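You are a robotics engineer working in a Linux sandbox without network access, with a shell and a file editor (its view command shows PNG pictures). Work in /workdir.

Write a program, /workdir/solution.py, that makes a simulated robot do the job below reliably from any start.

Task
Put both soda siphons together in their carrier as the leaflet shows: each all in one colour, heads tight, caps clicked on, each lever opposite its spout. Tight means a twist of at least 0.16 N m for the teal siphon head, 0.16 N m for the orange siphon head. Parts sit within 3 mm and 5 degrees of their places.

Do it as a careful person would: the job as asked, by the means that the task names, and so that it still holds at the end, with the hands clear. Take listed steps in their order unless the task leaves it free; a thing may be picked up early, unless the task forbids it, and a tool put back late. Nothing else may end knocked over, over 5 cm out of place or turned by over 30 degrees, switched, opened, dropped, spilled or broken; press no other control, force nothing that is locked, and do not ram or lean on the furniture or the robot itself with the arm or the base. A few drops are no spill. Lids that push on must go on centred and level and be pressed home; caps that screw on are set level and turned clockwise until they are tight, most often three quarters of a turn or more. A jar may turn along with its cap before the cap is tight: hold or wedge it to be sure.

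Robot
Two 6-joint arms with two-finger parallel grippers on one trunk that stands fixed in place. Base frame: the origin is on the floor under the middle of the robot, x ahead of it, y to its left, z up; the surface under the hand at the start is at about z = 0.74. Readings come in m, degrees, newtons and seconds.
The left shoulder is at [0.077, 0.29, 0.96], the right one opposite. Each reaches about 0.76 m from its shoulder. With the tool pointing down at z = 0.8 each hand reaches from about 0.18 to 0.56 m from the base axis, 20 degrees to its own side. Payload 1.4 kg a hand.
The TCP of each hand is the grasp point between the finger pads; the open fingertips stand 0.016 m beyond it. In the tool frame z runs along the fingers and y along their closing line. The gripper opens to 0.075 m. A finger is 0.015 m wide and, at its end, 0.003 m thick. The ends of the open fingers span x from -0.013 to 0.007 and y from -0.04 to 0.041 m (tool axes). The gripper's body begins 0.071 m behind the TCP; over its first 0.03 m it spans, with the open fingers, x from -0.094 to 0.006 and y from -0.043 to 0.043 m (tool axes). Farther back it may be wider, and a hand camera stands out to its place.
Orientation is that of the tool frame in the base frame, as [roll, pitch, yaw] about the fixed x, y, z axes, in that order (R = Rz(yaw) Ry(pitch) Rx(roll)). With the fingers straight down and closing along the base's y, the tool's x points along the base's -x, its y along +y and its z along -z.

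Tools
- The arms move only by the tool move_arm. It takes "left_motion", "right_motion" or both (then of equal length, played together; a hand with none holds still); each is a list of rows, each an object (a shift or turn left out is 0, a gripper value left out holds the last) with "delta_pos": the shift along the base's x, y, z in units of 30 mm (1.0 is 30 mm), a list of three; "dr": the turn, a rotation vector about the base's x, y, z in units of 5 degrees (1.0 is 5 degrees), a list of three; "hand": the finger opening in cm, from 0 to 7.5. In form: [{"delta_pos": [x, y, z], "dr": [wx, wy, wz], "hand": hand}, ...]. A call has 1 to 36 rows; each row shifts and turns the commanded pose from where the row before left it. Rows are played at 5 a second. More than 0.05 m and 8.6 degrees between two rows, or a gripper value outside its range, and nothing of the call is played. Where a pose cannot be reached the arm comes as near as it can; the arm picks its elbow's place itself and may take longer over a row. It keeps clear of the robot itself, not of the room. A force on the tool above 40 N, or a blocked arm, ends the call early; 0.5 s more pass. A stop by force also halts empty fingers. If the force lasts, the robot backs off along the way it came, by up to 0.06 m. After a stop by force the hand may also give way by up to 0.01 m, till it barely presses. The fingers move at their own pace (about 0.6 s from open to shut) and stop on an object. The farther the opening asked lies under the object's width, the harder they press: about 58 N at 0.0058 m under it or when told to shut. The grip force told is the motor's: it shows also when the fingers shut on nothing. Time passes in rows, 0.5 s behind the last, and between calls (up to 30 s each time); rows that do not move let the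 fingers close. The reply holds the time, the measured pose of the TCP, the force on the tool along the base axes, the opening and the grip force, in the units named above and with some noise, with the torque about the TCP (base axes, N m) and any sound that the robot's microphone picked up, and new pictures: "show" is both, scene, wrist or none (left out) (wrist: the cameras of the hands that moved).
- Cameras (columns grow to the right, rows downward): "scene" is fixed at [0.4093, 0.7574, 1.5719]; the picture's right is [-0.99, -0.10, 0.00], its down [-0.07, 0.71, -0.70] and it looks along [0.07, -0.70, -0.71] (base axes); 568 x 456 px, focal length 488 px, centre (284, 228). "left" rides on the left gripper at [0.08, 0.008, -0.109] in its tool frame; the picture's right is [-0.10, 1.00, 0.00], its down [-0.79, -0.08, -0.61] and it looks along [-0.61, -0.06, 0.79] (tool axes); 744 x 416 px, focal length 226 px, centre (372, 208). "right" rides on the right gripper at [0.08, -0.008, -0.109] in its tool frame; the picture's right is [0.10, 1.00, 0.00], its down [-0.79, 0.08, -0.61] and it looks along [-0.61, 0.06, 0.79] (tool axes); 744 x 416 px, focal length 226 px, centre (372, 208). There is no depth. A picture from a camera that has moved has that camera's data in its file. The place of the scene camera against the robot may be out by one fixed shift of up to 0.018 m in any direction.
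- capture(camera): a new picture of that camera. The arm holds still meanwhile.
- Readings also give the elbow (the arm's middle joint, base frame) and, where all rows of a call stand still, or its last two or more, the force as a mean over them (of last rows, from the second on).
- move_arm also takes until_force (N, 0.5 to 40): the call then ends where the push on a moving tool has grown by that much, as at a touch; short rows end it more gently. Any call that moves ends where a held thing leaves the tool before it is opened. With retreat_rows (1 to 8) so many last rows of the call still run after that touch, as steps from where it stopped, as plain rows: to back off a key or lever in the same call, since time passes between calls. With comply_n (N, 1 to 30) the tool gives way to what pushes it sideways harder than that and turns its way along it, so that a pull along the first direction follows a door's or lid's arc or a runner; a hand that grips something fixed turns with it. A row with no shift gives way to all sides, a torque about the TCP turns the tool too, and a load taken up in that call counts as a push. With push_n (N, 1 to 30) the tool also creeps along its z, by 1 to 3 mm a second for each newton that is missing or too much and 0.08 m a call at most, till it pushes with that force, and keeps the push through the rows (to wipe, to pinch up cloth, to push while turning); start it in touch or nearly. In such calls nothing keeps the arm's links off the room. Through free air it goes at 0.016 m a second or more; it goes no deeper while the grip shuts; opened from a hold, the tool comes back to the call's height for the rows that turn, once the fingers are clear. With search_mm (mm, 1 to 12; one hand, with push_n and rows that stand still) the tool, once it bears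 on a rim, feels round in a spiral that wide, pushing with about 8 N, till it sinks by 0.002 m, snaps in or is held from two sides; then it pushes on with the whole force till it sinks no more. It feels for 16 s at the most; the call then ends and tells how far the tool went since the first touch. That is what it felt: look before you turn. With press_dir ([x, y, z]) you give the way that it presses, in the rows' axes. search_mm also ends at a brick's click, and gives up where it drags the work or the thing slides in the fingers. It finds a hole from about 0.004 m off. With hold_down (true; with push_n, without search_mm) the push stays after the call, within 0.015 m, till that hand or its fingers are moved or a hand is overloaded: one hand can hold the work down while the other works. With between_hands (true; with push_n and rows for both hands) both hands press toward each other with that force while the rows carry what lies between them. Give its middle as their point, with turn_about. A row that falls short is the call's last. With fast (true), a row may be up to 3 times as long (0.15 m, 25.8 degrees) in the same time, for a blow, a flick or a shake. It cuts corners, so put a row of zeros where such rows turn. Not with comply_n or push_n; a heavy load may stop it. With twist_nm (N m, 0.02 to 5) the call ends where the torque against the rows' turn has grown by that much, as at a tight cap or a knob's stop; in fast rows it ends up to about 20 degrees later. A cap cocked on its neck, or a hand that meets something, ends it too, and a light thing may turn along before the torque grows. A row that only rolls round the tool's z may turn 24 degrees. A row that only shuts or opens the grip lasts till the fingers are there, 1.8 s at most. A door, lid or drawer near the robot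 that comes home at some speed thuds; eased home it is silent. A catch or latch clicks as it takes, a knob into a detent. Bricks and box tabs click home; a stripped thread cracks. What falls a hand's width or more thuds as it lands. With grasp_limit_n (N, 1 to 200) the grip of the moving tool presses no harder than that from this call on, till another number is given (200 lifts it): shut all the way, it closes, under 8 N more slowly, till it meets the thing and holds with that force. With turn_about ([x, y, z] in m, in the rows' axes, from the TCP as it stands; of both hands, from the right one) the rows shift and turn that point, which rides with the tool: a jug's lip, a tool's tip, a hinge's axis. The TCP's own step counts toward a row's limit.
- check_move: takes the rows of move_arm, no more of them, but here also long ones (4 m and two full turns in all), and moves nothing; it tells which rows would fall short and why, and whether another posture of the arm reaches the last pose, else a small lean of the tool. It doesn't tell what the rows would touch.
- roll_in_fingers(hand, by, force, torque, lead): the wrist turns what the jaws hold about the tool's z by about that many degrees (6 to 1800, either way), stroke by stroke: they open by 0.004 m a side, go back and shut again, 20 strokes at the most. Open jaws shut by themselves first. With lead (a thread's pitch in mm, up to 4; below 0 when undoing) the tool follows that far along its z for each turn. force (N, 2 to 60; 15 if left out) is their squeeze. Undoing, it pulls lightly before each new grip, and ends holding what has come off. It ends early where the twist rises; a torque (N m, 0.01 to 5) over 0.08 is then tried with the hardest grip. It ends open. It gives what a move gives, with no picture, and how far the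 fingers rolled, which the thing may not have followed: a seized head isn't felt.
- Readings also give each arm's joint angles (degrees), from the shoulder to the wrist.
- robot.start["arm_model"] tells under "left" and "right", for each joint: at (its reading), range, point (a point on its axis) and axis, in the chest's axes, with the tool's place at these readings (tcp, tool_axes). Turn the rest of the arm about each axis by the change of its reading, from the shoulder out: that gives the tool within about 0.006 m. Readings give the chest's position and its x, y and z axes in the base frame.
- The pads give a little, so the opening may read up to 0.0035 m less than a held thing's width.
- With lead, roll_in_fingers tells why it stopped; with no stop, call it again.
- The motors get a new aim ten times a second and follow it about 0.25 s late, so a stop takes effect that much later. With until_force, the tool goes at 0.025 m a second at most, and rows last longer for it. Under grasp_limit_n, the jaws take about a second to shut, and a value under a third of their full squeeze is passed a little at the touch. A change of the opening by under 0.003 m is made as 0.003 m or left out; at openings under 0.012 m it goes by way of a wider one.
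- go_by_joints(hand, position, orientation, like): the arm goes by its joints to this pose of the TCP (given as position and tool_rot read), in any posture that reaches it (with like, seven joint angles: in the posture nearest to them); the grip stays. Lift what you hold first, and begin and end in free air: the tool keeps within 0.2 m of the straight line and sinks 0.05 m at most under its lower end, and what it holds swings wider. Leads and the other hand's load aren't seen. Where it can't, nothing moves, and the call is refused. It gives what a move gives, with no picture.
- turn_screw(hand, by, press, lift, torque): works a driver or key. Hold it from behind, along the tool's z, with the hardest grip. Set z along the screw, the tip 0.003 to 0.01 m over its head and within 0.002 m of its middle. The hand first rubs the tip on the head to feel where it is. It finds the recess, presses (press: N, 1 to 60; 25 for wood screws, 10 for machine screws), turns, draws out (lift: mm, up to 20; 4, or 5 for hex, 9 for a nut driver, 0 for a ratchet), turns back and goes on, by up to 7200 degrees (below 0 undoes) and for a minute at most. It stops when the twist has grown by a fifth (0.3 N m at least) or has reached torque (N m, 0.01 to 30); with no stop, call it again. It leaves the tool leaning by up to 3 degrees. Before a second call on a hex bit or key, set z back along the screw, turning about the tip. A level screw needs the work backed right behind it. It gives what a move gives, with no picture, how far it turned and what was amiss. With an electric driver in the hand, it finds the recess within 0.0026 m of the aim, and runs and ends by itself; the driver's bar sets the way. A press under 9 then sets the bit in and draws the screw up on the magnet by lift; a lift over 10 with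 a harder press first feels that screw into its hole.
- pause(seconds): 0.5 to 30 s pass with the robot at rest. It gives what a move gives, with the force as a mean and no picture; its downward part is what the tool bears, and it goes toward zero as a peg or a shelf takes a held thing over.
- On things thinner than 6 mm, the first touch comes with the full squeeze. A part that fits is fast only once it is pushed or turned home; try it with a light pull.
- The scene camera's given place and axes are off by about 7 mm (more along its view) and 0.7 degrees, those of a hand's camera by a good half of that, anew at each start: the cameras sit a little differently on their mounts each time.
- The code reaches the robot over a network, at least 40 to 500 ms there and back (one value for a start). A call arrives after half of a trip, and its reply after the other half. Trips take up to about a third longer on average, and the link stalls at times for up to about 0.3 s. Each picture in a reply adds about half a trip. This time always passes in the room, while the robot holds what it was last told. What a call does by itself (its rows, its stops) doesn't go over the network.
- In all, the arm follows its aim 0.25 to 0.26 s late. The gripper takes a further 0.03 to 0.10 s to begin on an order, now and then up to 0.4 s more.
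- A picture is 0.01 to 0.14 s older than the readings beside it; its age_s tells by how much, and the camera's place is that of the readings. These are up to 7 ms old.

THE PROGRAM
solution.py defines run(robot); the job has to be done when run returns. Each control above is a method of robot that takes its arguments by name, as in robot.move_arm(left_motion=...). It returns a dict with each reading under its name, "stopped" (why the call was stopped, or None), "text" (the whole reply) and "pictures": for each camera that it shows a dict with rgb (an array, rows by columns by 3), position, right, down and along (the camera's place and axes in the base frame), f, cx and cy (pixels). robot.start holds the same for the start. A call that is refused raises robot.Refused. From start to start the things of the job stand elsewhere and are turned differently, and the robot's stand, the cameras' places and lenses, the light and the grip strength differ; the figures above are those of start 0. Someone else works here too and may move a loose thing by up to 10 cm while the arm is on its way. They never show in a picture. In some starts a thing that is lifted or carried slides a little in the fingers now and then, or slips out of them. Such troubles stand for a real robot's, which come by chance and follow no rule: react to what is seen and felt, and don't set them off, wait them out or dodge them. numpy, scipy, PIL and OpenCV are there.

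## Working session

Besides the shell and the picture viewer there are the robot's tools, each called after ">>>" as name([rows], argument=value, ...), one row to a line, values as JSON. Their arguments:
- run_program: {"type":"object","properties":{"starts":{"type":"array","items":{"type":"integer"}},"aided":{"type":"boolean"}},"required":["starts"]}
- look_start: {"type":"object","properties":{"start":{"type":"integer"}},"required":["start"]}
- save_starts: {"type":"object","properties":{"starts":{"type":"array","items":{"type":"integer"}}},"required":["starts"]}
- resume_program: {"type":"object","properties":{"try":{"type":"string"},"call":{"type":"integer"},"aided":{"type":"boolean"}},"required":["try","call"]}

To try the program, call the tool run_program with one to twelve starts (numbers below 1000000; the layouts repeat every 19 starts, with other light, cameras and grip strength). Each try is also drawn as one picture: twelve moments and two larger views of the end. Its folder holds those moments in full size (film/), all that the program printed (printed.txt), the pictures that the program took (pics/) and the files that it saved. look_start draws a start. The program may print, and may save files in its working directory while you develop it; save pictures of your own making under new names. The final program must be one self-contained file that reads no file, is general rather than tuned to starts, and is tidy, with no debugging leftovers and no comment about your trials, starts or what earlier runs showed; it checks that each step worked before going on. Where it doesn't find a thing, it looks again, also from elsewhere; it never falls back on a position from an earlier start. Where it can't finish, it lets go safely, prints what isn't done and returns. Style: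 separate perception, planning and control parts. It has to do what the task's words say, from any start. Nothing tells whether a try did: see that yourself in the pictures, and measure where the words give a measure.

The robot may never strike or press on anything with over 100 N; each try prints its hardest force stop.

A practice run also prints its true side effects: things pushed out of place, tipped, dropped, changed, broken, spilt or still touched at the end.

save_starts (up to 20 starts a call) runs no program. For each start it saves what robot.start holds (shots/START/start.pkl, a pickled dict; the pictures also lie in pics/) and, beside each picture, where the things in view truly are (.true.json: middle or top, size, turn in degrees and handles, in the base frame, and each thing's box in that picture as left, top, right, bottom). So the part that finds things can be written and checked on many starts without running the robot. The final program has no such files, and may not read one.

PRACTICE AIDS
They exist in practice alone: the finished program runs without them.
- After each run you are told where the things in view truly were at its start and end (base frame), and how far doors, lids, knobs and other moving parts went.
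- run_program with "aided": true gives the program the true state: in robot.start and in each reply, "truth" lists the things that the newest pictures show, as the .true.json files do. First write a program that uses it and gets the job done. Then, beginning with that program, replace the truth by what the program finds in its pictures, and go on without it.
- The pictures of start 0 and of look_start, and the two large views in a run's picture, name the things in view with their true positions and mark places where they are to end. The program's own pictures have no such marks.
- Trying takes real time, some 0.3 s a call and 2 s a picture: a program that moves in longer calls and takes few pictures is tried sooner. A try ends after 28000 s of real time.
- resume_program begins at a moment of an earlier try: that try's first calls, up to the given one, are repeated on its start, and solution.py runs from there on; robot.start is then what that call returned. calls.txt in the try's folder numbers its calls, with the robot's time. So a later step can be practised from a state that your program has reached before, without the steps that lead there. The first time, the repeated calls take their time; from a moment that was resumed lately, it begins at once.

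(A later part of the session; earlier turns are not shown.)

```bash
cd /workdir && cat src/job.py | head -520
```

```text
# ======================================================================================
# Control: moving through free air and looking about
# ======================================================================================

# Tool poses of the left hand that overlook the table from a safe height: x, y, bearing, tilt, roll.
LOOKOUTS = [(0.35, 0.25, -10, 6, 70), (0.37, 0.12, -30, 8, -15), (0.48, 0.14, -10, 30, 10), (0.48, 0.4, -5, 30, -20), (0.34, 0.35, 15, 6, -60)]


class Scout:
    """Both arms and all cameras, working on the estimate of the world."""

    def __init__(self, robot):
        self.robot, self.world = robot, World(robot.start)
        self.arms = {hand: Arm(robot, self.world, hand) for hand in self.world.hands.values()}
        self.chance = np.random.default_rng(0)

    def go(self, hand, goal, gap=None):
        """Takes a hand to a posture if there is a free way."""
        route = find_route(self.world, hand, goal, max(hand.gap, gap or 0))
        if route is not None and (gap is not None or span(hand.reading, goal) > 0.02):
            self.arms[hand].follow_route(route, gap)
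        return route is not None

    def park(self, hand):
        return self.go(hand, parking_posture(self.world, hand))

    def travel(self, hand, postures, gap=None):
        """Takes a hand to the first of these postures; the other hand makes way for all of them."""
        other, widest = self.world.other(hand), max(hand.gap, gap or 0)
        if not np.isfinite(postures).all():
            return False
        crowded = min(clearance(hand, postures, widest, other.bodies()) - clearance(hand, postures, widest, [])) < -0.01
        return not crowded and self.go(hand, postures[0], gap) or self.park(other) and self.go(hand, postures[0], gap)

    def watch(self, hand, points, **wishes):
        """Takes a hand's camera to where it sees the points."""
        goal = find_viewpoint(self.world, hand, points, **wishes)
        return goal is not None and self.go(hand, goal)

    def look(self, name, with_fingers=False):
        picture = self.robot.capture(camera=name)['pictures'][name]
        return self.world.take_in(self.world.view_of(name, picture), with_fingers)

    def find(self, things, views, near=None):
        """Seeks in so many of the latest views those of the things that are unknown or were missed.

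        Returns the points where one of them may be, though the views don't settle it.
        """
        world = self.world
        finder, new, hints = Finder(world, world.views[-views:]), [], []
        for thing in [thing for thing in things if thing.missed or not thing.found]:
            hints += finder.find(thing, near)
            new += [thing] * thing.found
        for tube in world.tubes:
            if world.stand in new and not tube.found and not tube.upset:
                tube.reset(world.stand.T @ tube.berths[0][1], six((0.3 * MM, 0.3 * MM, 0), (DEG, DEG, 0)), Thing.SNUG, world.stand)
        for rider in [thing for thing in world.known() if any(support in new for support in thing.supports())]:
            rider.missed = False
        for view in finder.views if new else []:
            world.fit(view, new)
        return hints

    def tour(self, hand, wanted, scatter=0.0):
        """Looks over the hand's half of the table, seeking the wanted things in each picture."""
        sign = 1 if hand.side == 'left' else -1
        for k, lookout in enumerate(LOOKOUTS):
            x, y, bearing, tilt, roll = self.chance.normal(lookout, scatter * np.array([0.03, 0.06, 15, 6, 15]))
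            goal = hand.readings_for(tool_pose((x, sign * y, 0.99 + 0.03 * scatter), sign * bearing * DEG, tilt * DEG, sign * roll * DEG))
            if (np.isfinite(strain(goal)) and clearance(hand, goal[None], 0.075, obstacles_for(self.world, hand))[0] > 0.015
                    and self.travel(hand, goal[None], (0.075, 0.03)[k % 2])):
                self.look(hand.side, with_fingers=not scatter)
                for hint in self.find(wanted, 3)[:scatter > 0]:
                    self.glance(hint, nearest=0.22, least_drop=40 * DEG)
                    self.find(wanted, 2)
                if not scatter:
                    self.world.table_edge = Finder(self.world, self.world.views).table_edge() or self.world.table_edge
                elif all(thing.found for thing in wanted):
                    return
        self.park(hand)

    def survey(self):
        """Finds the big things first and learns the arms' errors from them, then finds the small ones."""
        world = self.world
        big = [world.carrier, *world.bottles, world.stand]
        for name in ('scene', *world.hands):
            self.look(name, with_fingers=True)
            world.table_edge = Finder(world, world.views).table_edge() or world.table_edge
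            self.find(big, 3)
        for hand in self.arms:
            self.tour(hand, big)
        self.look('scene')
        self.find(big, World.MEMORY)
        world.go_over()
        world.leaflet.reset(Finder(world, world.views).leaflet_pose(), np.zeros(6), Thing.SLIDES)
        wanted = [thing for thing in world.things if thing.kind != 'tube']
        self.find(wanted, World.MEMORY)
        for hand in self.arms:
            if not all(thing.found for thing in wanted):
                self.tour(hand, wanted, scatter=1.0)

    def empty_hands(self, point):
        """The hands that hold nothing, the one whose arm stands nearer to a point first."""
        return sorted((hand for hand in self.arms if self.world.load_of(hand) is None), key=lambda hand: norm(point - hand.foot.T[:3, 3]))

    def glance(self, point, **wishes):
        """Looks at a point from somewhere new, with an empty hand's camera if one can get there."""
        for hand in self.empty_hands(point):
            if self.watch(hand, np.array([point]), chance=self.chance, **wishes):
                return self.look(hand.side)
        return self.look('scene')

    def check_spin(self, thing, views, least=0.0):
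        """Turns a head or cap to where its spout or lever shows in the latest views, if it is off by `least` or more.

        Views from its side tell little and are left out. Returns whether the others show it clearly.
        """
        telling = [view for view in self.world.views[-views:] if abs(unit(view.camera.T[:3, 3] - thing.middle) @ thing.T[:3, 1]) < 0.75]
        error, clear = Finder(self.world, telling).spin_error(thing)
        thing.put(thing.T @ turn('z', error * (abs(error) >= least)), thing.parent)
        return clear

    def read_spin(self, thing):
        self.look('scene')
        for views in (2, 3, 4):
            self.glance(carry(thing.T, thing.shape.solids[-1].skin.mean(0)), least_drop=50 * DEG)
            if self.check_spin(thing, views):
                break

    def shows_in(self, part, support, seat, cameras):
        """Whether a part can be seen at about a seat in its support."""
        top = carry(seat, part.shape.skin.max(0) * UP)
        part.reset(seat, np.zeros(6), Thing.SNUG, support)
        part.loosen(six((0.7 * MM, 0.7 * MM, 1.5 * MM), DEG), pose(top))
        sightings = [self.look(name).get(part) for name in cameras]
        for _ in range(2):
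            if not any(sighting and sighting.proves for sighting in sightings):
                sightings.append(self.glance(top).get(part))
        part.missed = not any(sighting and sighting.proves for sighting in sightings)
        return not part.missed

    def search(self, thing):
        """Seeks a thing that is unknown or was missed: in the holes nearby, around its last place, then all over the table."""
        world, last, hints = self.world, thing.middle, []
        for support, place in [(thing.parent, inverse(thing.parent.T) @ thing.T)] if thing.supports() else thing.berths:
            if support in world.known() and norm((support.T @ place)[:2, 3] - last[:2]) < 0.06:
                if self.shows_in(thing, support, support.T @ place, ()):
                    return None if thing.kind in ROUND else self.read_spin(thing)
                thing.lose()
        for name in ('scene', *world.hands):
            self.look(name)
        for looks in range(3, 8) if thing.found or thing.upset else ():
            if looks > 3:
                self.glance(hints[0] if hints and looks % 2 else last, nearest=0.25, least_drop=40 * DEG)
            hints = self.find([thing], looks, near=(last, 0.14 + 0.04 * (looks - 3)))
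            if thing.found:
                break
            thing.upset = True
        for hand in self.empty_hands(last) * 2:
            if not thing.found:
                self.tour(hand, [thing], scatter=1.0)
        if not thing.found:
            raise Setback(f'the {thing.name} is nowhere to be seen')
        thing.upset = True

    def review(self, things):
        """Searches for those of the things that are in doubt, each after what it stands on."""
        for thing in things:
            for each in (*thing.supports()[::-1], thing):
                if (each.missed or not each.found) and each.parent not in self.arms:
                    self.search(each)


# ======================================================================================
# Control: taking things and putting them down
# ======================================================================================

# For each kind of part: the grip's force in N, how much that may squash it, and how high it is lifted.
HANDLING = {'bottle': (40, 5 * MM, 0.063), 'seal': (1.5, 9 * MM, 0.04), 'tube': (20, 5 * MM, 0.075),
            'head': (40, 5 * MM, 0.045), 'pin': (25, 5 * MM, 0.04), 'cap': (25, 5 * MM, 0.04)}


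class Handler(Scout):
    """Moves loose parts."""

    def hover(self, hand, tool, rise, gap=None):
        """Takes a hand to straight above a pose."""
        self.arms[hand].reset_command()
        if not self.travel(hand, hand.readings_for(shift(z=[rise, 0]) @ tool), gap):
            raise Setback(f'the {hand.name} finds no free way')
        self.arms[hand].clear_height = tool[2, 3] + rise

    def rise(self, hand):
        """Lifts a hand straight up from among the things, as far as it reaches. An empty finger that snags is drawn back first."""
        arm = self.arms[hand]
        heights = np.linspace(arm.clear_height - hand.T[2, 3], 0, 12)
        reached = np.isfinite(strain(hand.readings_for(shift(z=heights) @ hand.T), DEG))
        if reached.any() and heights[reached][0] > 5 * MM:
            low, high = hand.T, shift(z=heights[reached][0]) @ hand.T
            arm.glide(high)
            if high[2, 3] - hand.T[2, 3] > 0.014 and not arm.shut:
                for tool in (shift(z=3 * MM) @ low, shift(z=3 * MM) @ low @ shift(z=-0.035), high @ shift(z=-0.035)):
                    arm.glide(tool)

    def check_sight(self, hand, *things):
        """Looks with a hand's camera, and makes sure that the things are still where they are believed."""
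        self.arms[hand].check_grip()
        for load in self.world.loads():
            load.shake(3 if load.missed else 0.3)
        self.look(hand.side)
        for thing in things:
            if thing.missed:
                raise Setback(f"the {thing.name} isn't where it was")

    def approach(self, part, leg):
        """Brings the fingers to a part. Returns False if it turns out to lie too far from where the leg was planned."""
        hand, arm = leg.hand, self.arms[leg.hand]
        grasp = inverse(part.T) @ leg.tool
        self.hover(hand, leg.tool, leg.rise, leg.gap)
        for thing in (part, *part.supports()):
            thing.shake()
        self.check_sight(hand, part, *part.supports())
        if (abs(mismatch(leg.tool, part.T @ grasp)) > six(0.01, 8 * DEG)).any():
            return False
        arm.trim(shift(z=leg.rise) @ part.T @ grasp, six((3 * MM, 3 * MM, 12 * MM), 4 * DEG), pulses=5)
        arm.glide(shift(z=4 * MM) @ part.T @ grasp)
        self.check_sight(hand)
        arm.trim(part.T @ grasp, six(MM, 2 * DEG))
        return True

    def take(self, part, leg):
        """Gets hold of a part and lifts it. The fingers centre it, and in a proper grasp they square it up."""
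        if not self.approach(part, leg):
            return
        hand, (force, squash, _) = leg.hand, HANDLING[part.kind]
        self.arms[hand].fingers(0, force)
        if hand.gap < 2 * MM or not (leg.makeshift or -squash < hand.gap - leg.width < 2 * MM):
            part.shake(4)
            raise Setback(f'the fingers missed the {part.name}')
        held = inverse(hand.T) @ part.T
        if leg.makeshift:
            held = shift(y=-(held @ leg.grasp)[1, 3]) @ held
        else:
            nearest = held[:3, 3] - (held[:3, 3] @ held[:3, 2]) * held[:3, 2]
            squaring = np.cross(held[:3, 2], held[:3, 2] * (1, 0, 1))
            held = shift(y=-nearest[1]) @ about(nearest, displacement(six(0, squaring))) @ held
            if part.kind == 'cap':
                held = held @ turn('z', wrap((heading(held[1]) - FLATS[0]) * len(FLATS)) / len(FLATS))
        part.reset(hand.T @ held, np.zeros(6), Thing.IN_GRIP, hand)
        part.pinched = leg.makeshift
        part.shake(3 if leg.makeshift else 1)
        self.rise(hand)
        self.check_sight(hand, part)

    def release(self, hand, part, support, play):
        part.attach(support, play)
        self.arms[hand].fingers(hand.gap + OPENING)

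    def set_down(self, part, leg):
        """Puts a held part on the table; one that has shifted out of sight is let go a little higher."""
        hand, arm = leg.hand, self.arms[leg.hand]
        self.hover(hand, leg.tool, leg.rise)
        self.check_sight(hand)
        arm.glide(shift(z=7 * MM) @ leg.place @ inverse(part.T) @ hand.T, free=not part.missed)
        self.check_sight(hand)
        if not part.missed:
            arm.trim(shift(z=MM) @ leg.place @ inverse(part.T) @ hand.T, six((5 * MM, 5 * MM, 1.2 * MM), (1.5 * DEG, 1.5 * DEG, 4 * DEG)), part.middle)
        drop = carry(leg.place, part.shape.solids[0].skin)[:, 2].min() - TABLE
        landing = pose((part.middle - carry(leg.place, part.shape.middle)) * (1, 1, 0) - drop * UP) @ leg.place
        self.release(hand, part, None, Thing.SLIDES)
        part.reset(landing, 2 * Thing.SLIDES + (abs(landing[2, 2]) < 0.5) * six(0.2 * MM, DEG), Thing.SLIDES)
        part.upset = True
        self.rise(hand)
        self.check_sight(hand, part)

    def put_aside(self, part):
        """Sets a held part down on a free spot of the table."""
        tables = table_poses(self.world, part)
        for drop in (0, 0.008, 0.02) if tables else ():
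            leg = Transfer(self.world, part, shift(z=drop) @ np.concatenate(tables), (0, 0.045)).best_leg()
            if leg is not None:
                return self.set_down(part, leg)
        raise Setback(f'there is nowhere to put the {part.name} down')

    def take_anyhow(self, part):
        """Takes a part that lies awkwardly on the table, by whatever hold can be had."""
        leg = None if part.parent is not None else any_take(self.world, part)
        if leg is None:
            part.missed = True
            raise Setback(f'no hand can get at the {part.name}')
        self.take(part, leg)

    def bring(self, part, goals, rises):
        """Gets hold of a part so that it can go to one of the goals, and hovers with it over that one."""
        for _ in range(10):
            held = part.parent in self.arms
            if part.kind == 'cap' and not held and abs(part.T[2, 2]) > 0.5:
                self.read_spin(part)
            leg = next_leg(self.world, part, goals(), rises())
            if leg is None:
                (self.put_aside if held else self.take_anyhow)(part)
            elif not held:
                self.take(part, leg)
            elif not leg.at_goal:
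                self.set_down(part, leg)
            else:
                self.hover(leg.hand, leg.tool, leg.rise)
                return leg.hand
        raise Setback(f'there is no way to bring the {part.name} to its place')

    def recover(self):
        """After a setback, makes sure of what the hands still hold, and lifts them from among the things."""
        next(iter(self.arms.values())).wait(1.5)
        for hand, arm in self.arms.items():
            with contextlib.suppress(Setback):
                arm.check_grip()
            if arm.shut and self.world.load_of(hand) is None:
                arm.fingers(max(arm.opening, hand.gap + 0.008))
            with contextlib.suppress(Setback):
                self.rise(hand)


# ======================================================================================
# The job: fitting a part to its base
# ======================================================================================

class Joint:
    """How a part sits on its base: where, how deep in, how high above that it is clear, and how nearly it must be aimed."""

    def __init__(self, part, base, place, depth, rise, aim):
        self.part, self.base, self.place = part, base, place
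        self.depth, self.rise, self.aim = depth * MM, rise * MM, aim * MM
        self.confirmed, self.clicked, self.tries = False, False, 0
        part.berths.append((base, place))

    def made(self):
        return self.confirmed and self.part.found and self.part.parent is self.base and not self.part.missed

    def goals(self):
        return self.base.T @ self.place @ turn('z', SPINS[:1 if self.part.kind == 'cap' else None])

    def rises(self):
        """How high the part must be lifted from where it is, and from how high it comes down on its base."""
        return self.rise if self.part.parent is self.base else HANDLING[self.part.kind][2], self.rise

    def seat(self, height=0.0):
        """The part's pose at a height above its home; all but caps may keep the turn that they have."""
        T = self.base.T @ self.place
        spin = 0 if self.part.kind == 'cap' else heading((inverse(T) @ self.part.T)[:2, 0])
        return T @ turn('z', spin) @ shift(z=height)

    def tool(self, height):
        """The pose of the hand that holds the part there."""
        return self.seat(height) @ inverse(self.part.T) @ self.part.parent.T

    def offset(self):
        """Where the part is, seen from its seat."""
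        return mismatch(np.eye(4), inverse(self.seat()) @ self.part.T)


class Fitter(Handler):
    """Fits parts together."""

    def call_observer(self, hand, joint):
        """Brings the other hand's camera to see the joint from the side. Returns the name of the camera that watches."""
        other, seated = self.world.other(hand), hand.readings_for(joint.tool(0))
        points = carry(joint.seat(), np.outer([0.004, 0.008, 0.012], UP) + joint.depth * UP)
        watched = self.watch(other, points, across=unit((points[0] - hand.camera.T[:3, 3]) * (1, 1, 0)),
                             also_clear=hand.bodies(seated) if np.isfinite(seated).all() else (),
                             chance=self.chance if joint.tries > 1 else None)
        return other.side if watched else 'scene'

    def look_at_joint(self, hand, joint, observer):
        self.check_sight(hand, joint.part, joint.base)
        self.look(observer)
        if joint.part.missed and observer != 'scene':
            raise Setback(f'the {joint.part.name} has shifted in the fingers')
        if joint.part.kind == 'cap':
            self.check_spin(joint.base, 5)
            self.check_spin(joint.part, 2, least=8 * DEG)

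    def line_up(self, hand, joint, observer):
        """Holds the part square to its base, a little above the hole."""
        arm, height = self.arms[hand], joint.depth + 0.012
        arm.glide(joint.tool(height))
        for _ in range(2):
            self.look_at_joint(hand, joint, observer)
            turned = abs(joint.offset()[3:]).max()
            arm.trim(joint.tool(height), six((2 * MM, 2 * MM, 4 * MM), 1.2 * DEG), joint.part.T[:3, 3], pulses=8)
            if turned < 5 * DEG:
                break
        arm.glide(joint.tool(joint.depth + 0.006), step=0.004)

    def enter(self, hand, joint, observer):
        """Aims the part at its hole along the arc that the shoulder alone will give, then lowers it along that arc."""
        arm, part = self.arms[hand], joint.part
        tolerance = six((joint.aim, joint.aim, 1.5 * MM), (2.2 * DEG, 2.2 * DEG, 1.3 * DEG if part.kind == 'cap' else 5 * DEG))
        for looks in range(6):
            arc = joint_twists(hand.frames(hand.reading), joint.seat(joint.depth)[:3, 3])[:3, 1]
            start, axes = pose(-unit(arc) * 3.5 * MM) @ joint.tool(joint.depth), along(np.zeros(3), arc)[:3, :3]
            if looks and abs(arm.error(start, part.T[:3, 3], tolerance, axes)[0]).max() < 1.2 + 0.2 * looks:
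                break
            arm.trim(start, tolerance, part.T[:3, 3], axes, pulses=14)
            self.look_at_joint(hand, joint, observer)
        kicks = arm.kicks
        for _ in range(8):
            left = joint.offset()[2] - (joint.depth - 0.005)
            if left < 0.7 * MM:
                break
            arm.pulse(np.eye(6)[1] * min(left, 0.003) / norm(arc))
        arm.kicks = kicks  # kicks that met the base teach nothing about the joints
        if joint.depth > 0.015 or part.kind == 'cap':
            self.look_at_joint(hand, joint, observer)
        if joint.offset()[2] > joint.depth - (0.8 if part.kind == 'seal' else 2.5) * MM:
            raise Setback(f"the {part.name} doesn't go in")
        if abs(joint.offset()[5]) > 2.8 * DEG and part.kind == 'cap':
            raise Setback(f"the {part.name}'s lever isn't opposite the spout yet")

    def push_home(self, hand, joint):
        """Lowers a part that has entered, and presses it where it needs that."""
        arm, kind = self.arms[hand], joint.part.kind
        if kind == 'cap':
            arm.fingers(0, 50)
            arm.heard = ''
            for force in (18, 22, 26):
                if 'snap' not in arm.heard:
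                    arm.press(force)
            joint.clicked = 'snap' in arm.heard
        elif kind == 'head':
            arm.press(5)
        else:
            for _ in range(2):
                if joint.offset()[2] > 2.5 * MM:
                    arm.glide(joint.tool(0), step=0.004 + 0.03 * joint.offset()[2], free=False)
        self.check_sight(hand, joint.part)
        if joint.offset()[2] > 6.5 * MM:
            raise Setback(f'the {joint.part.name} stops short of its seat')

    def confirm(self, joint, cameras):
        """Looks whether a part that is no longer held sits in its seat."""
        part, kind = joint.part, joint.part.kind
        top, seat = part.shape.skin.max(0) * UP, joint.seat()
        if self.shows_in(part, joint.base, seat @ turn('z', joint.offset()[5]), cameras):
            aside, height = norm((carry(part.T, top) - carry(joint.seat(), top))[:2]), joint.offset()[2]
            allowed = {'bottle': 5, 'cap': 1.5 if joint.clicked else 0.8}.get(kind, 2.5) * MM
            joint.confirmed = aside < 3 * MM and height < allowed
        if joint.confirmed:
            play = 1.0 if kind in ('bottle', 'head') else 0.3
            part.expect(joint.seat(), six((play * MM, play * MM, (1.3 if kind == 'head' else 0.3) * MM), (play * DEG, play * DEG, 1)), joint.base)
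        return joint.confirmed

    def fit(self, joint):
        """Brings a part to its base and puts it home."""
        part = joint.part
        joint.tries, joint.confirmed = joint.tries + 1, False
        self.review([joint.base, part])
        if part.parent is joint.base and self.confirm(joint, ()):
            return
        for load in self.world.loads():
            if load is not part or joint.tries % 3 == 0:
                self.put_aside(load)
        self.review([part])
        hand = self.bring(part, joint.goals, joint.rises)
        for thing in (joint.base, *joint.base.supports()):
            thing.shake()
        self.check_sight(hand, part, joint.base, *joint.base.supports())
        observer = self.call_observer(hand, joint)
        self.line_up(hand, joint, observer)
        self.enter(hand, joint, observer)
        self.push_home(hand, joint)
        self.release(hand, part, joint.base, Thing.LOOSE)
        self.arms[hand].clear_height = hand.T[2, 3] + 0.04
        self.rise(hand)
        if not self.confirm(joint, [hand.side, observer]):
            raise Setback(f"the {part.name} doesn't sit in its place")
        if part.kind == 'cap' and self.check_spin(part, 2) and abs(joint.offset()[5]) > 5 * DEG:
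            print(f"Not done: the {part.name} has locked with its lever not quite opposite the spout")


# ======================================================================================
# The job: screwing a head on
# ======================================================================================

class Thread:
    """A head on its bottle, and what is known of the turning so far."""
    PITCH, FOOT, SEAT = 0.003, 0.154, 0.145

    def __init__(self, joint):
        self.joint, self.head, self.bottle = joint, joint.part, joint.base
        self.turned, self.free_torques, self.hard_strokes, self.hard_turn = 0.0, [], 0, 0.0
        self.faced = False

    def height(self):
        return (inverse(self.bottle.T) @ self.head.T)[2, 3]

    def tight(self):
        """The head is down on its seat, and has gone on resisting while the bottle was pressed into its pocket."""
        return self.hard_strokes >= 2 or self.hard_turn > 500 * DEG

    def advance(self, angle):
        """Moves the head's estimate by a clockwise turn."""
        sink = np.clip(self.PITCH * angle / (2 * math.pi), 0, max(self.height() - self.SEAT, 0))
        self.head.put(self.head.T @ turn('z', -angle) @ shift(z=-sink), self.bottle)
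        self.head.loosen(six((0.2 * MM, 0.2 * MM, 0.1 * MM + 0.6 * sink), 0.3 * DEG), self.head.T)
        self.bottle.loosen(six((0.7 * MM, 0.7 * MM, 0), (0.2 * DEG, 0.2 * DEG, 0)), self.bottle.T)
        self.bottle.parent.shake()
        self.turned += angle


class Assembler(Fitter):
    """Takes the leaflet's steps in their order."""
    TRIES = 8

    def swing_to(self, sweep, bearing):
        """Takes the open fingers around the head to a bearing, and shuts them on it."""
        hand, arm, head = sweep.hand, self.arms[sweep.hand], sweep.head
        now = sweep.bearing()
        if norm(hand.T[:3, 3] - sweep.tool(now)[:3, 3]) > 0.012 or not sweep.last - 0.2 < now < sweep.first + 0.2:
            self.hover(hand, sweep.tool(bearing), 0.035, Sweep.OPEN + 0.01)
            self.check_sight(hand, head)
            arm.trim(sweep.tool(bearing, 0.035), six((3 * MM, 3 * MM, 12 * MM), 4 * DEG), pulses=5)
```

```bash
cd /workdir && sed -n 520,700p src/job.py; cat src/control.py
```

```text
            arm.trim(sweep.tool(bearing, 0.035), six((3 * MM, 3 * MM, 12 * MM), 4 * DEG), pulses=5)
            arm.glide(sweep.tool(bearing, 0.003))
        else:
            way = eased(3 + int(abs(bearing - now) / (6 * DEG)))
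            arm.run(hand.readings_for(sweep.tool(now + (bearing - now) * way, 0.001 + 0.005 * np.sin(math.pi * way) ** 0.5)))
        self.check_sight(hand, head, head.parent)
        arm.trim(sweep.tool(bearing), six((1.5 * MM, 1.5 * MM, 1.2 * MM), (2.5 * DEG, 2.5 * DEG, 5 * DEG)))
        arm.fingers(0, 40)
        if not 22 * MM < hand.gap < 36 * MM:
            raise Setback(f'the fingers missed the {head.name}')

    def stroke(self, thread, sweep, angle, push, exactly=False):
        """Turns the head clockwise by an angle while pushing down. Returns the torque about the upright at the end."""
        hand, arm = sweep.hand, self.arms[sweep.hand]
        self.swing_to(sweep, (sweep.first + sweep.last + angle) / 2)
        start, way = sweep.bearing(), eased(4 + int(abs(angle) / (5 * DEG)))
        end = np.clip(start - angle, sweep.last - 2 * DEG, sweep.first + 2 * DEG)
        rows = np.arange(len(way))
        pushes = np.minimum(push * np.minimum((rows + 1) / 4, 1), 10 + 2.5 * rows[::-1])
        try:
            torque = arm.bear_down(hand.readings_for(sweep.tool(start + (end - start) * way)), pushes)
            if exactly:
                arm.trim(sweep.tool(end), six(2 * MM, (2.5 * DEG, 2.5 * DEG, DEG)), pulses=5)
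        finally:
            thread.advance(start - sweep.bearing())
        arm.fingers(Sweep.OPEN)
        return torque

    def sweep_for(self, thread):
        self.review([thread.head])
        sweep = find_sweep(self.world, thread.head)
        if sweep is None:
            raise Setback(f'no hand can turn the {thread.head.name}')
        other = self.world.other(sweep.hand)
        postures = sweep.hand.readings_for(sweep.tool(np.linspace(sweep.first, sweep.last, 9)))
        if clearance(sweep.hand, postures, Sweep.OPEN, other.bodies()).min() < 0.035:
            self.park(other)
        return sweep

    def tighten(self, thread):
        """Screws the head down stroke by stroke. Pushing down wedges the bottle against turning along."""
        sweep = self.sweep_for(thread)
        while not thread.tight():
            if thread.turned > 500 * DEG and thread.height() > thread.FOOT - 1.5 * MM:
                thread.turned, thread.joint.confirmed = 0.0, False
                raise Setback(f"the {thread.head.name}'s thread doesn't take")
            if thread.turned > 2200 * DEG:
                raise Setback(f"the {thread.head.name} doesn't get tight")
            hard, before = thread.height() < thread.SEAT + 1.5 * MM or thread.turned > 1150 * DEG, thread.turned
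            torque = self.stroke(thread, sweep, sweep.first - sweep.last, 20 if hard else 8)
            if not hard:
                thread.free_torques.append(torque)
            elif thread.height() < thread.SEAT + 1.2 * MM:
                thread.hard_turn += thread.turned - before
                thread.hard_strokes += torque > np.median(thread.free_torques or [0.1]) + 0.08
        thread.joint.place = shift(z=thread.SEAT)
        thread.head.expect(thread.joint.seat(), six(0.3 * MM, (0.3 * DEG, 0.3 * DEG, 1)), thread.bottle)

    def face_front(self, thread):
        """Turns the tight head on, with its bottle, till the spout points to the carrier's front."""
        head, carrier = thread.head, self.world.carrier
        for _ in range(4):
            for hand in self.arms:
                self.rise(hand)
            self.read_spin(head)
            ahead = wrap(heading(head.T[:2, 0]) - heading(carrier.T[:2, 0] * -np.sign(carrier.T[0, 0])))
            if abs(ahead) < 3 * DEG:
                break
            angle, sweep = (ahead + 25 * DEG) % (2 * math.pi) - 25 * DEG, self.sweep_for(thread)
            for strokes in range(math.ceil(abs(angle) / (sweep.first - sweep.last)), 0, -1):
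                before = thread.turned
                self.stroke(thread, sweep, angle / strokes, 2, exactly=strokes == 1)
                angle -= thread.turned - before
        thread.faced = True

    def clear_the_way(self):
        """Moves those parts elsewhere that the siphons would put out of reach once they stand in the carrier."""
        world = self.world
        siphons = [(part.shape, world.carrier.T @ shift(0, y, POCKET_FLOOR + z), 0) for y in (POCKET_Y, -POCKET_Y)
                   for part, z in ((world.bottles[0], 0), (world.heads[0], Thread.SEAT))]
        for part in (*world.seals, *world.heads, *world.pins, *world.caps):
            self.review([part])
            if part.parent is None and any_take(world, part, siphons) is None:
                self.take_anyhow(part)
            if part.parent in self.arms:
                self.put_aside(part)

    def steps(self):
        """The leaflet's steps: what each is called, which siphon it is for, a test of whether it is done, and the action."""
        world = self.world
        seals, tubes, pins = (sorted(pair, key=lambda part: -part.T[1, 3]) for pair in (world.seals, world.tubes, world.pins))
        side = np.sign(world.carrier.T[1, 1])
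        joints = ([Joint(bottle, world.carrier, shift(0, side * y, POCKET_FLOOR), 33, 63, 0.8) for bottle, y in zip(world.bottles, (POCKET_Y, -POCKET_Y))]
                  + [Joint(*pair, shift(z=0.148), 7, 35, 0.35) for pair in zip(seals, world.bottles)]
                  + [Joint(*pair, shift(z=0.033), 130, 155, 0.4) for pair in zip(tubes, world.bottles)]
                  + [Joint(*pair, shift(z=Thread.FOOT), 9, 50, 0.45) for pair in zip(world.heads, world.bottles)]
                  + [Joint(*pair, shift(z=0.036), 20, 45, 0.35) for pair in zip(pins, world.heads)]
                  + [Joint(*pair, shift(z=0.0463), 9.5, 45, 0.35) for pair in zip(world.caps, world.heads)])
        steps = []
        for k, joint in enumerate(joints):
            colour = world.bottles[k % 2].colour
            steps.append(Step(f'fitting the {joint.part.kind}', colour, joint.made, functools.partial(self.fit, joint)))
            if joint.part.kind == 'head':
                thread = Thread(joint)
                steps += [Step('tightening the head', colour, thread.tight, functools.partial(self.tighten, thread)),
                          Step('turning the spout to the front', colour, lambda thread=thread: thread.faced, functools.partial(self.face_front, thread))]
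        return steps

    def attempt(self, action, recovering):
        """Returns whether an action went through without a setback."""
        try:
            if recovering:
                self.recover()
            action()
            return True
        except (Setback, ValueError) as setback:
            print(f'Setback: {setback}')
            return False

    def leave(self):
        """Puts down what is still held, and takes the hands clear."""
        for hand in self.arms:
            self.rise(hand)
        for load in self.world.loads():
            self.put_aside(load)
        for hand in self.arms:
            self.park(hand)

    def work(self):
        went_well = any(self.attempt(self.survey, k > 0) for k in range(3))
        went_well = any(self.attempt(self.clear_the_way, k > 0 or not went_well) for k in range(3))
        steps = self.steps()
        while (step := next(iter(open_steps(steps)), None)) and step.tries < self.TRIES:
            step.tries += 1
            went_well = self.attempt(step.action, not went_well)
        any(self.attempt(self.leave, k > 0 or not went_well) for k in range(3))
        for step in open_steps(steps):
            print(f'Not done: {step.name} of the {step.colour} siphon')


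class Step:
    def __init__(self, name, colour, done, action):
        self.name, self.colour, self.done, self.action, self.tries = name, colour, done, action, 0


def open_steps(steps):
    """The steps that aren't done, less those whose work a later step has already covered."""
    return [step for k, step in enumerate(steps) if not any(later.done() for later in steps[k:] if later.colour == step.colour)]


def run(robot):
    Assembler(robot).work()
# ======================================================================================
# Control: one arm
# ======================================================================================

class Setback(Exception):
    """Something didn't go as planned; the step may be tried anew."""


def eased(rows):
    """Fractions of a way, row by row: speeding up over three rows, and slowing down over the last three."""
    middles = np.arange(rows) + 0.5
    speeds = np.minimum(np.minimum(middles, rows - middles), 3)
    return np.cumsum(speeds) / speeds.sum()


def row_lengths(postures):
    """How many rows of the longest kind each step between these postures would fill."""
    tools = forward(np.array(postures))
    steps = mismatch(tools[:-1], tools[1:])
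    return np.maximum(norm(steps[:, :3], axis=1) / 0.046, norm(steps[:, 3:], axis=1) / (8 * DEG))


class Arm:
    """Drives an arm joint by joint. Each joint is a spring with dry friction, so its command has to lead it."""
    STIFFNESS = np.array([80, 80, 80, 10, 10, 10.0])
    FRICTION = np.array([[0.45, 0.47, 0.2, 0.58, 0.64, 0.68], [0, 0.11, 0.14, 0.41, 0.65, 0]]) * DEG  # unloaded, and for each N m
    BREAKAWAY, KICK_GAIN = np.array([1.1, 1.1, 0.85, 0.75, 0.75, 0.7]), np.array([2.4, 1.8, 2.4, 2.4, 2.4, 2.4])
    WAYS, SUBSETS = np.array([[1], [-1]]), np.array(list(itertools.product((0, 1), repeat=6)))[1:]

    def __init__(self, robot, world, hand):
        self.robot, self.world, self.hand = robot, world, hand
        self.leads, self.kicks = self.WAYS * np.ones(6), self.WAYS * self.BREAKAWAY  # for both ways, in units of the friction
        self.command, self.heard, self.shut, self.opening = hand.reading.copy(), '', False, hand.gap
        self.grip_gap = 0.0  # the fingers' gap when they were last shut
        self.clear_height = 0.0  # straight below this, the hand is down among things

    def friction(self, reading):
        return self.FRICTION[0] + self.FRICTION[1] * abs(weight_torques(reading))

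    def yielding(self, force, reading=None):
        """How far the joints' commands must lie off for the tool to exert a force."""
        frames = self.hand.frames(self.hand.reading if reading is None else reading)
        return joint_twists(frames, frames[6, :3, 3])[:3].T @ force / self.STIFFNESS

    @property
    def burden(self):
        load = self.world.load_of(self.hand)
        return UP * (0 if load is None else WEIGHTS[load.kind])

    @property
    def slack(self):
        """The commands' offset at which no joint creeps."""
        return self.leads.mean(0) * self.friction(self.hand.reading) + self.yielding(self.burden)

    def call(self, method, path=None, **arguments):
        try:
            reply = method(**arguments)
        except self.robot.Refused as refusal:
            raise Setback(f'a move of the {self.hand.name} was refused: {refusal}') from refusal
        self.hand.follow(reply, path)
        self.world.other(self.hand).follow(reply)
        self.heard += ''.join(line for line in reply['text'].split('\n') if line.startswith('heard'))
        return reply

    def wait(self, seconds):
        return self.call(self.robot.pause, seconds=seconds)

    def reset_command(self):
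        """Makes the robot's own command the pose at which the hand is; it drifts over many calls, and after a stop it isn't known."""
        reply, side = self.wait(0.5), self.hand.side
        self.command = self.hand.joints_in(reply)
        self.call(self.robot.go_by_joints, hand=side, position=reply[f'{side}_position'], orientation=reply[f'{side}_tool_rot'],
                  like=reply[f'{side}_joint angles'])

    def play(self, rows, path=None, **options):
        reply = self.call(self.robot.move_arm, path, **{f'{self.hand.side}_motion': rows}, **options)
        if reply['stopped'] or 'out of reach' in reply['text']:
            for load in self.world.loads() if 'left the tool' in (reply['stopped'] or '') else ():
                load.lose()
            self.reset_command()
            raise Setback(reply['stopped'] or f"the {self.hand.name} can't reach there")
        return reply

    def send(self, commands, path, gap=None):
        """Plays joint commands as rows, split up where a row would be too long."""
        stations = [self.command]
        for command, length in zip(commands, row_lengths([self.command, *commands])):
            stations += list(np.linspace(stations[-1], command, 2 + int(length))[1:])
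        for first in range(0, len(stations) - 1, 36):
            own = np.array(stations[first:first + 37])
            steps = mismatch(forward(own[:-1]), forward(own[1:])) / six(0.03, 5 * DEG)
            rows = [{'delta_pos': step[:3].tolist(), 'dr': step[3:].tolist()} for step in steps]
            if gap is not None:
                rows[0]['hand'], self.shut, self.opening = float(np.clip(100 * gap, 0, 7.5)), False, gap
            reply = self.play(rows, path)
            self.command = own[-1]
        return reply

    def leading(self, path):
        """The commands that draw the joints along a path, the way each one turns at last, and how far."""
        if not np.isfinite(path).all():
            raise Setback(f"the {self.hand.name} can't reach there")
        start, burden = self.hand.reading, self.burden
        moving = np.ptp(np.vstack([start, path]), axis=0) > 0.3 * DEG
        commands, way, turned_at = [], np.zeros(6), start
        for k, q in enumerate(path):
            ahead = path[min(k + 2, len(path) - 1)] - (path[k - 1] if k else start)
            new_way = np.where(moving & (abs(ahead) > 0.1 * DEG), np.sign(ahead), way)
            kick, turned_at = 1 + 0.3 * (new_way != way), np.where(new_way != way, q, turned_at)
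            way = new_way
            lead = self.leads.mean(0) + way * kick * (self.leads[0] - self.leads[1]) / 2
            commands.append(np.where(moving, q, start) + lead * self.friction(q) + self.yielding(burden, q))
        return np.array(commands), way, abs(path[-1] - turned_at)

    def run(self, path, gap=None, free=True):
        """Follows joint readings row by row. In free air, what is left of the way corrects the leads."""
        commands, way, last_stretch = self.leading(path)
        self.send([*commands, commands[-1], commands[-1], np.where(way != 0, path[-1], self.hand.reading) + self.slack], path, gap)
        miss = path[-1] - self.hand.reading
        if free and abs(miss).max() > 4 * DEG:
            self.reset_command()
            raise Setback(f"the {self.hand.name} didn't get there")
        if free:
            self.leads += 0.25 * (miss / self.friction(path[-1])).clip(-0.6, 0.6) * (last_stretch > 2 * DEG) * (way == self.WAYS)

    def bear_down(self, path, pushes):
        """Follows joint readings while pushing down by so much in each row. Returns the torque about z at their end.

        The robot stops an arm that lags too far behind its command, sooner in a call's last row.
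        """
        gives = np.array([self.yielding(-UP, q) for q in path])
        lags = np.array([row_lengths([q, q + give])[0] for q, give in zip(path, gives)])
        pushes = np.minimum(pushes, np.append(np.full(len(path) - 1, 4.3), 2.0) / lags)
        reply = self.send(self.leading(path)[0] + gives * pushes[:, None], path)
        self.send([self.hand.reading + self.slack], [self.hand.reading])
        return reply[f'{self.hand.side}_wrist_torque'][2]

    def press(self, force):
        """Pushes down with about that force for a moment."""
        pushes = force * np.array([0.3, 0.6, 0.85, 1, 1, 1, 0.6, 0.25])
        self.bear_down(np.tile(self.hand.reading, (len(pushes), 1)), pushes)

    def follow_route(self, route, gap=None):
        path, self.clear_height = [self.hand.reading], 0.0
        for q in route:
            rows = 3 + int(max(10 * row_lengths(np.linspace(path[-1], q, 9)).max(), span(path[-1], q) / 0.04))
            path += list(path[-1] + np.outer(eased(rows), q - path[-1]))
        self.run(np.array(path[1:]), gap)

    def glide(self, tool, step=0.012, **options):
        """Moves the tool along a straight line, by about `step` in each row."""
        way = mismatch(self.hand.T, tool)
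        rows = 2 + int(max(norm(way[:3]), 0.15 * norm(way[3:])) / step)
        self.run(self.hand.readings_for(between(self.hand.T, tool, eased(rows))), **options)

    def pulse(self, turns):
        """Turns joints by about so much with one short kick, and learns how hard they need to be kicked."""
        start, ways, friction = self.hand.reading, np.sign(turns) == self.WAYS, self.friction(self.hand.reading)

        def strength(turned):
            return np.sign(turns) * self.KICK_GAIN * np.sqrt(np.maximum(turned * np.sign(turns), 0) / friction)

        kick = friction * ((self.kicks * ways).sum(0) + strength(turns))
        self.send([start + self.slack + kick, start + self.slack + turns], [start + turns])
        self.kicks = self.kicks + ways * np.clip(0.4 * (strength(turns) - strength(self.hand.reading - start)), -0.15, 0.15)
        self.kicks = self.WAYS * np.clip(self.WAYS * self.kicks, self.BREAKAWAY - 0.5, self.BREAKAWAY + 0.8)

    def error(self, tool, point, tolerance, axes=np.eye(3)):
        """What is left of the way to `tool` at a point that rides with it, and the joints' effects, in tolerances."""
        T = self.hand.T
        weights = block_diag(axes.T, axes.T) / tolerance[:, None]
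        miss = mismatch(pose(point), tool @ inverse(T) @ pose(point))
        return weights @ miss, weights @ joint_twists(self.hand.frames(self.hand.reading), point)

    def trim(self, tool, tolerance, point=None, axes=np.eye(3), pulses=12):
        """Nudges the tool to within a tolerance of a pose, each time with those joints that promise most."""
        held = np.zeros(3) if point is None else carry(inverse(self.hand.T), point)
        for _ in range(pulses):
            miss, J = self.error(tool, carry(self.hand.T, held), tolerance, axes)
            if abs(miss).max() < 1:
                return True
            effects, options = (J * J).sum(0), []
            for used in self.SUBSETS:
                turns = np.linalg.solve((J * used).T @ (J * used) + np.diag(0.1 * effects), (J * used).T @ miss)
                left = miss - J @ turns
                options.append((left @ left + effects @ (0.1 * turns ** 2 + used * (0.07 * DEG) ** 2), turns))
            turns = min(options, key=lambda option: option[0])[1]
            if span(turns, 0) > 0.014:
                self.glide(tool)
            else:
                self.pulse(turns)
        return abs(self.error(tool, carry(self.hand.T, held), tolerance, axes)[0]).max() < 1

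    def fingers(self, gap, force=None):
        """Opens the fingers to a gap, or shuts them with a force."""
        self.shut, self.opening = force is not None, gap or self.opening
        self.play([{'hand': float(np.clip(100 * gap, 0, 7.5))}], **({'grasp_limit_n': force} if self.shut else {}))
        self.grip_gap = self.hand.gap

    def check_grip(self):
        load = self.world.load_of(self.hand)
        if load is not None and self.hand.gap < 0.4 * self.grip_gap:
            load.lose()
            raise Setback(f'the {load.name} has slipped out of the fingers')
```

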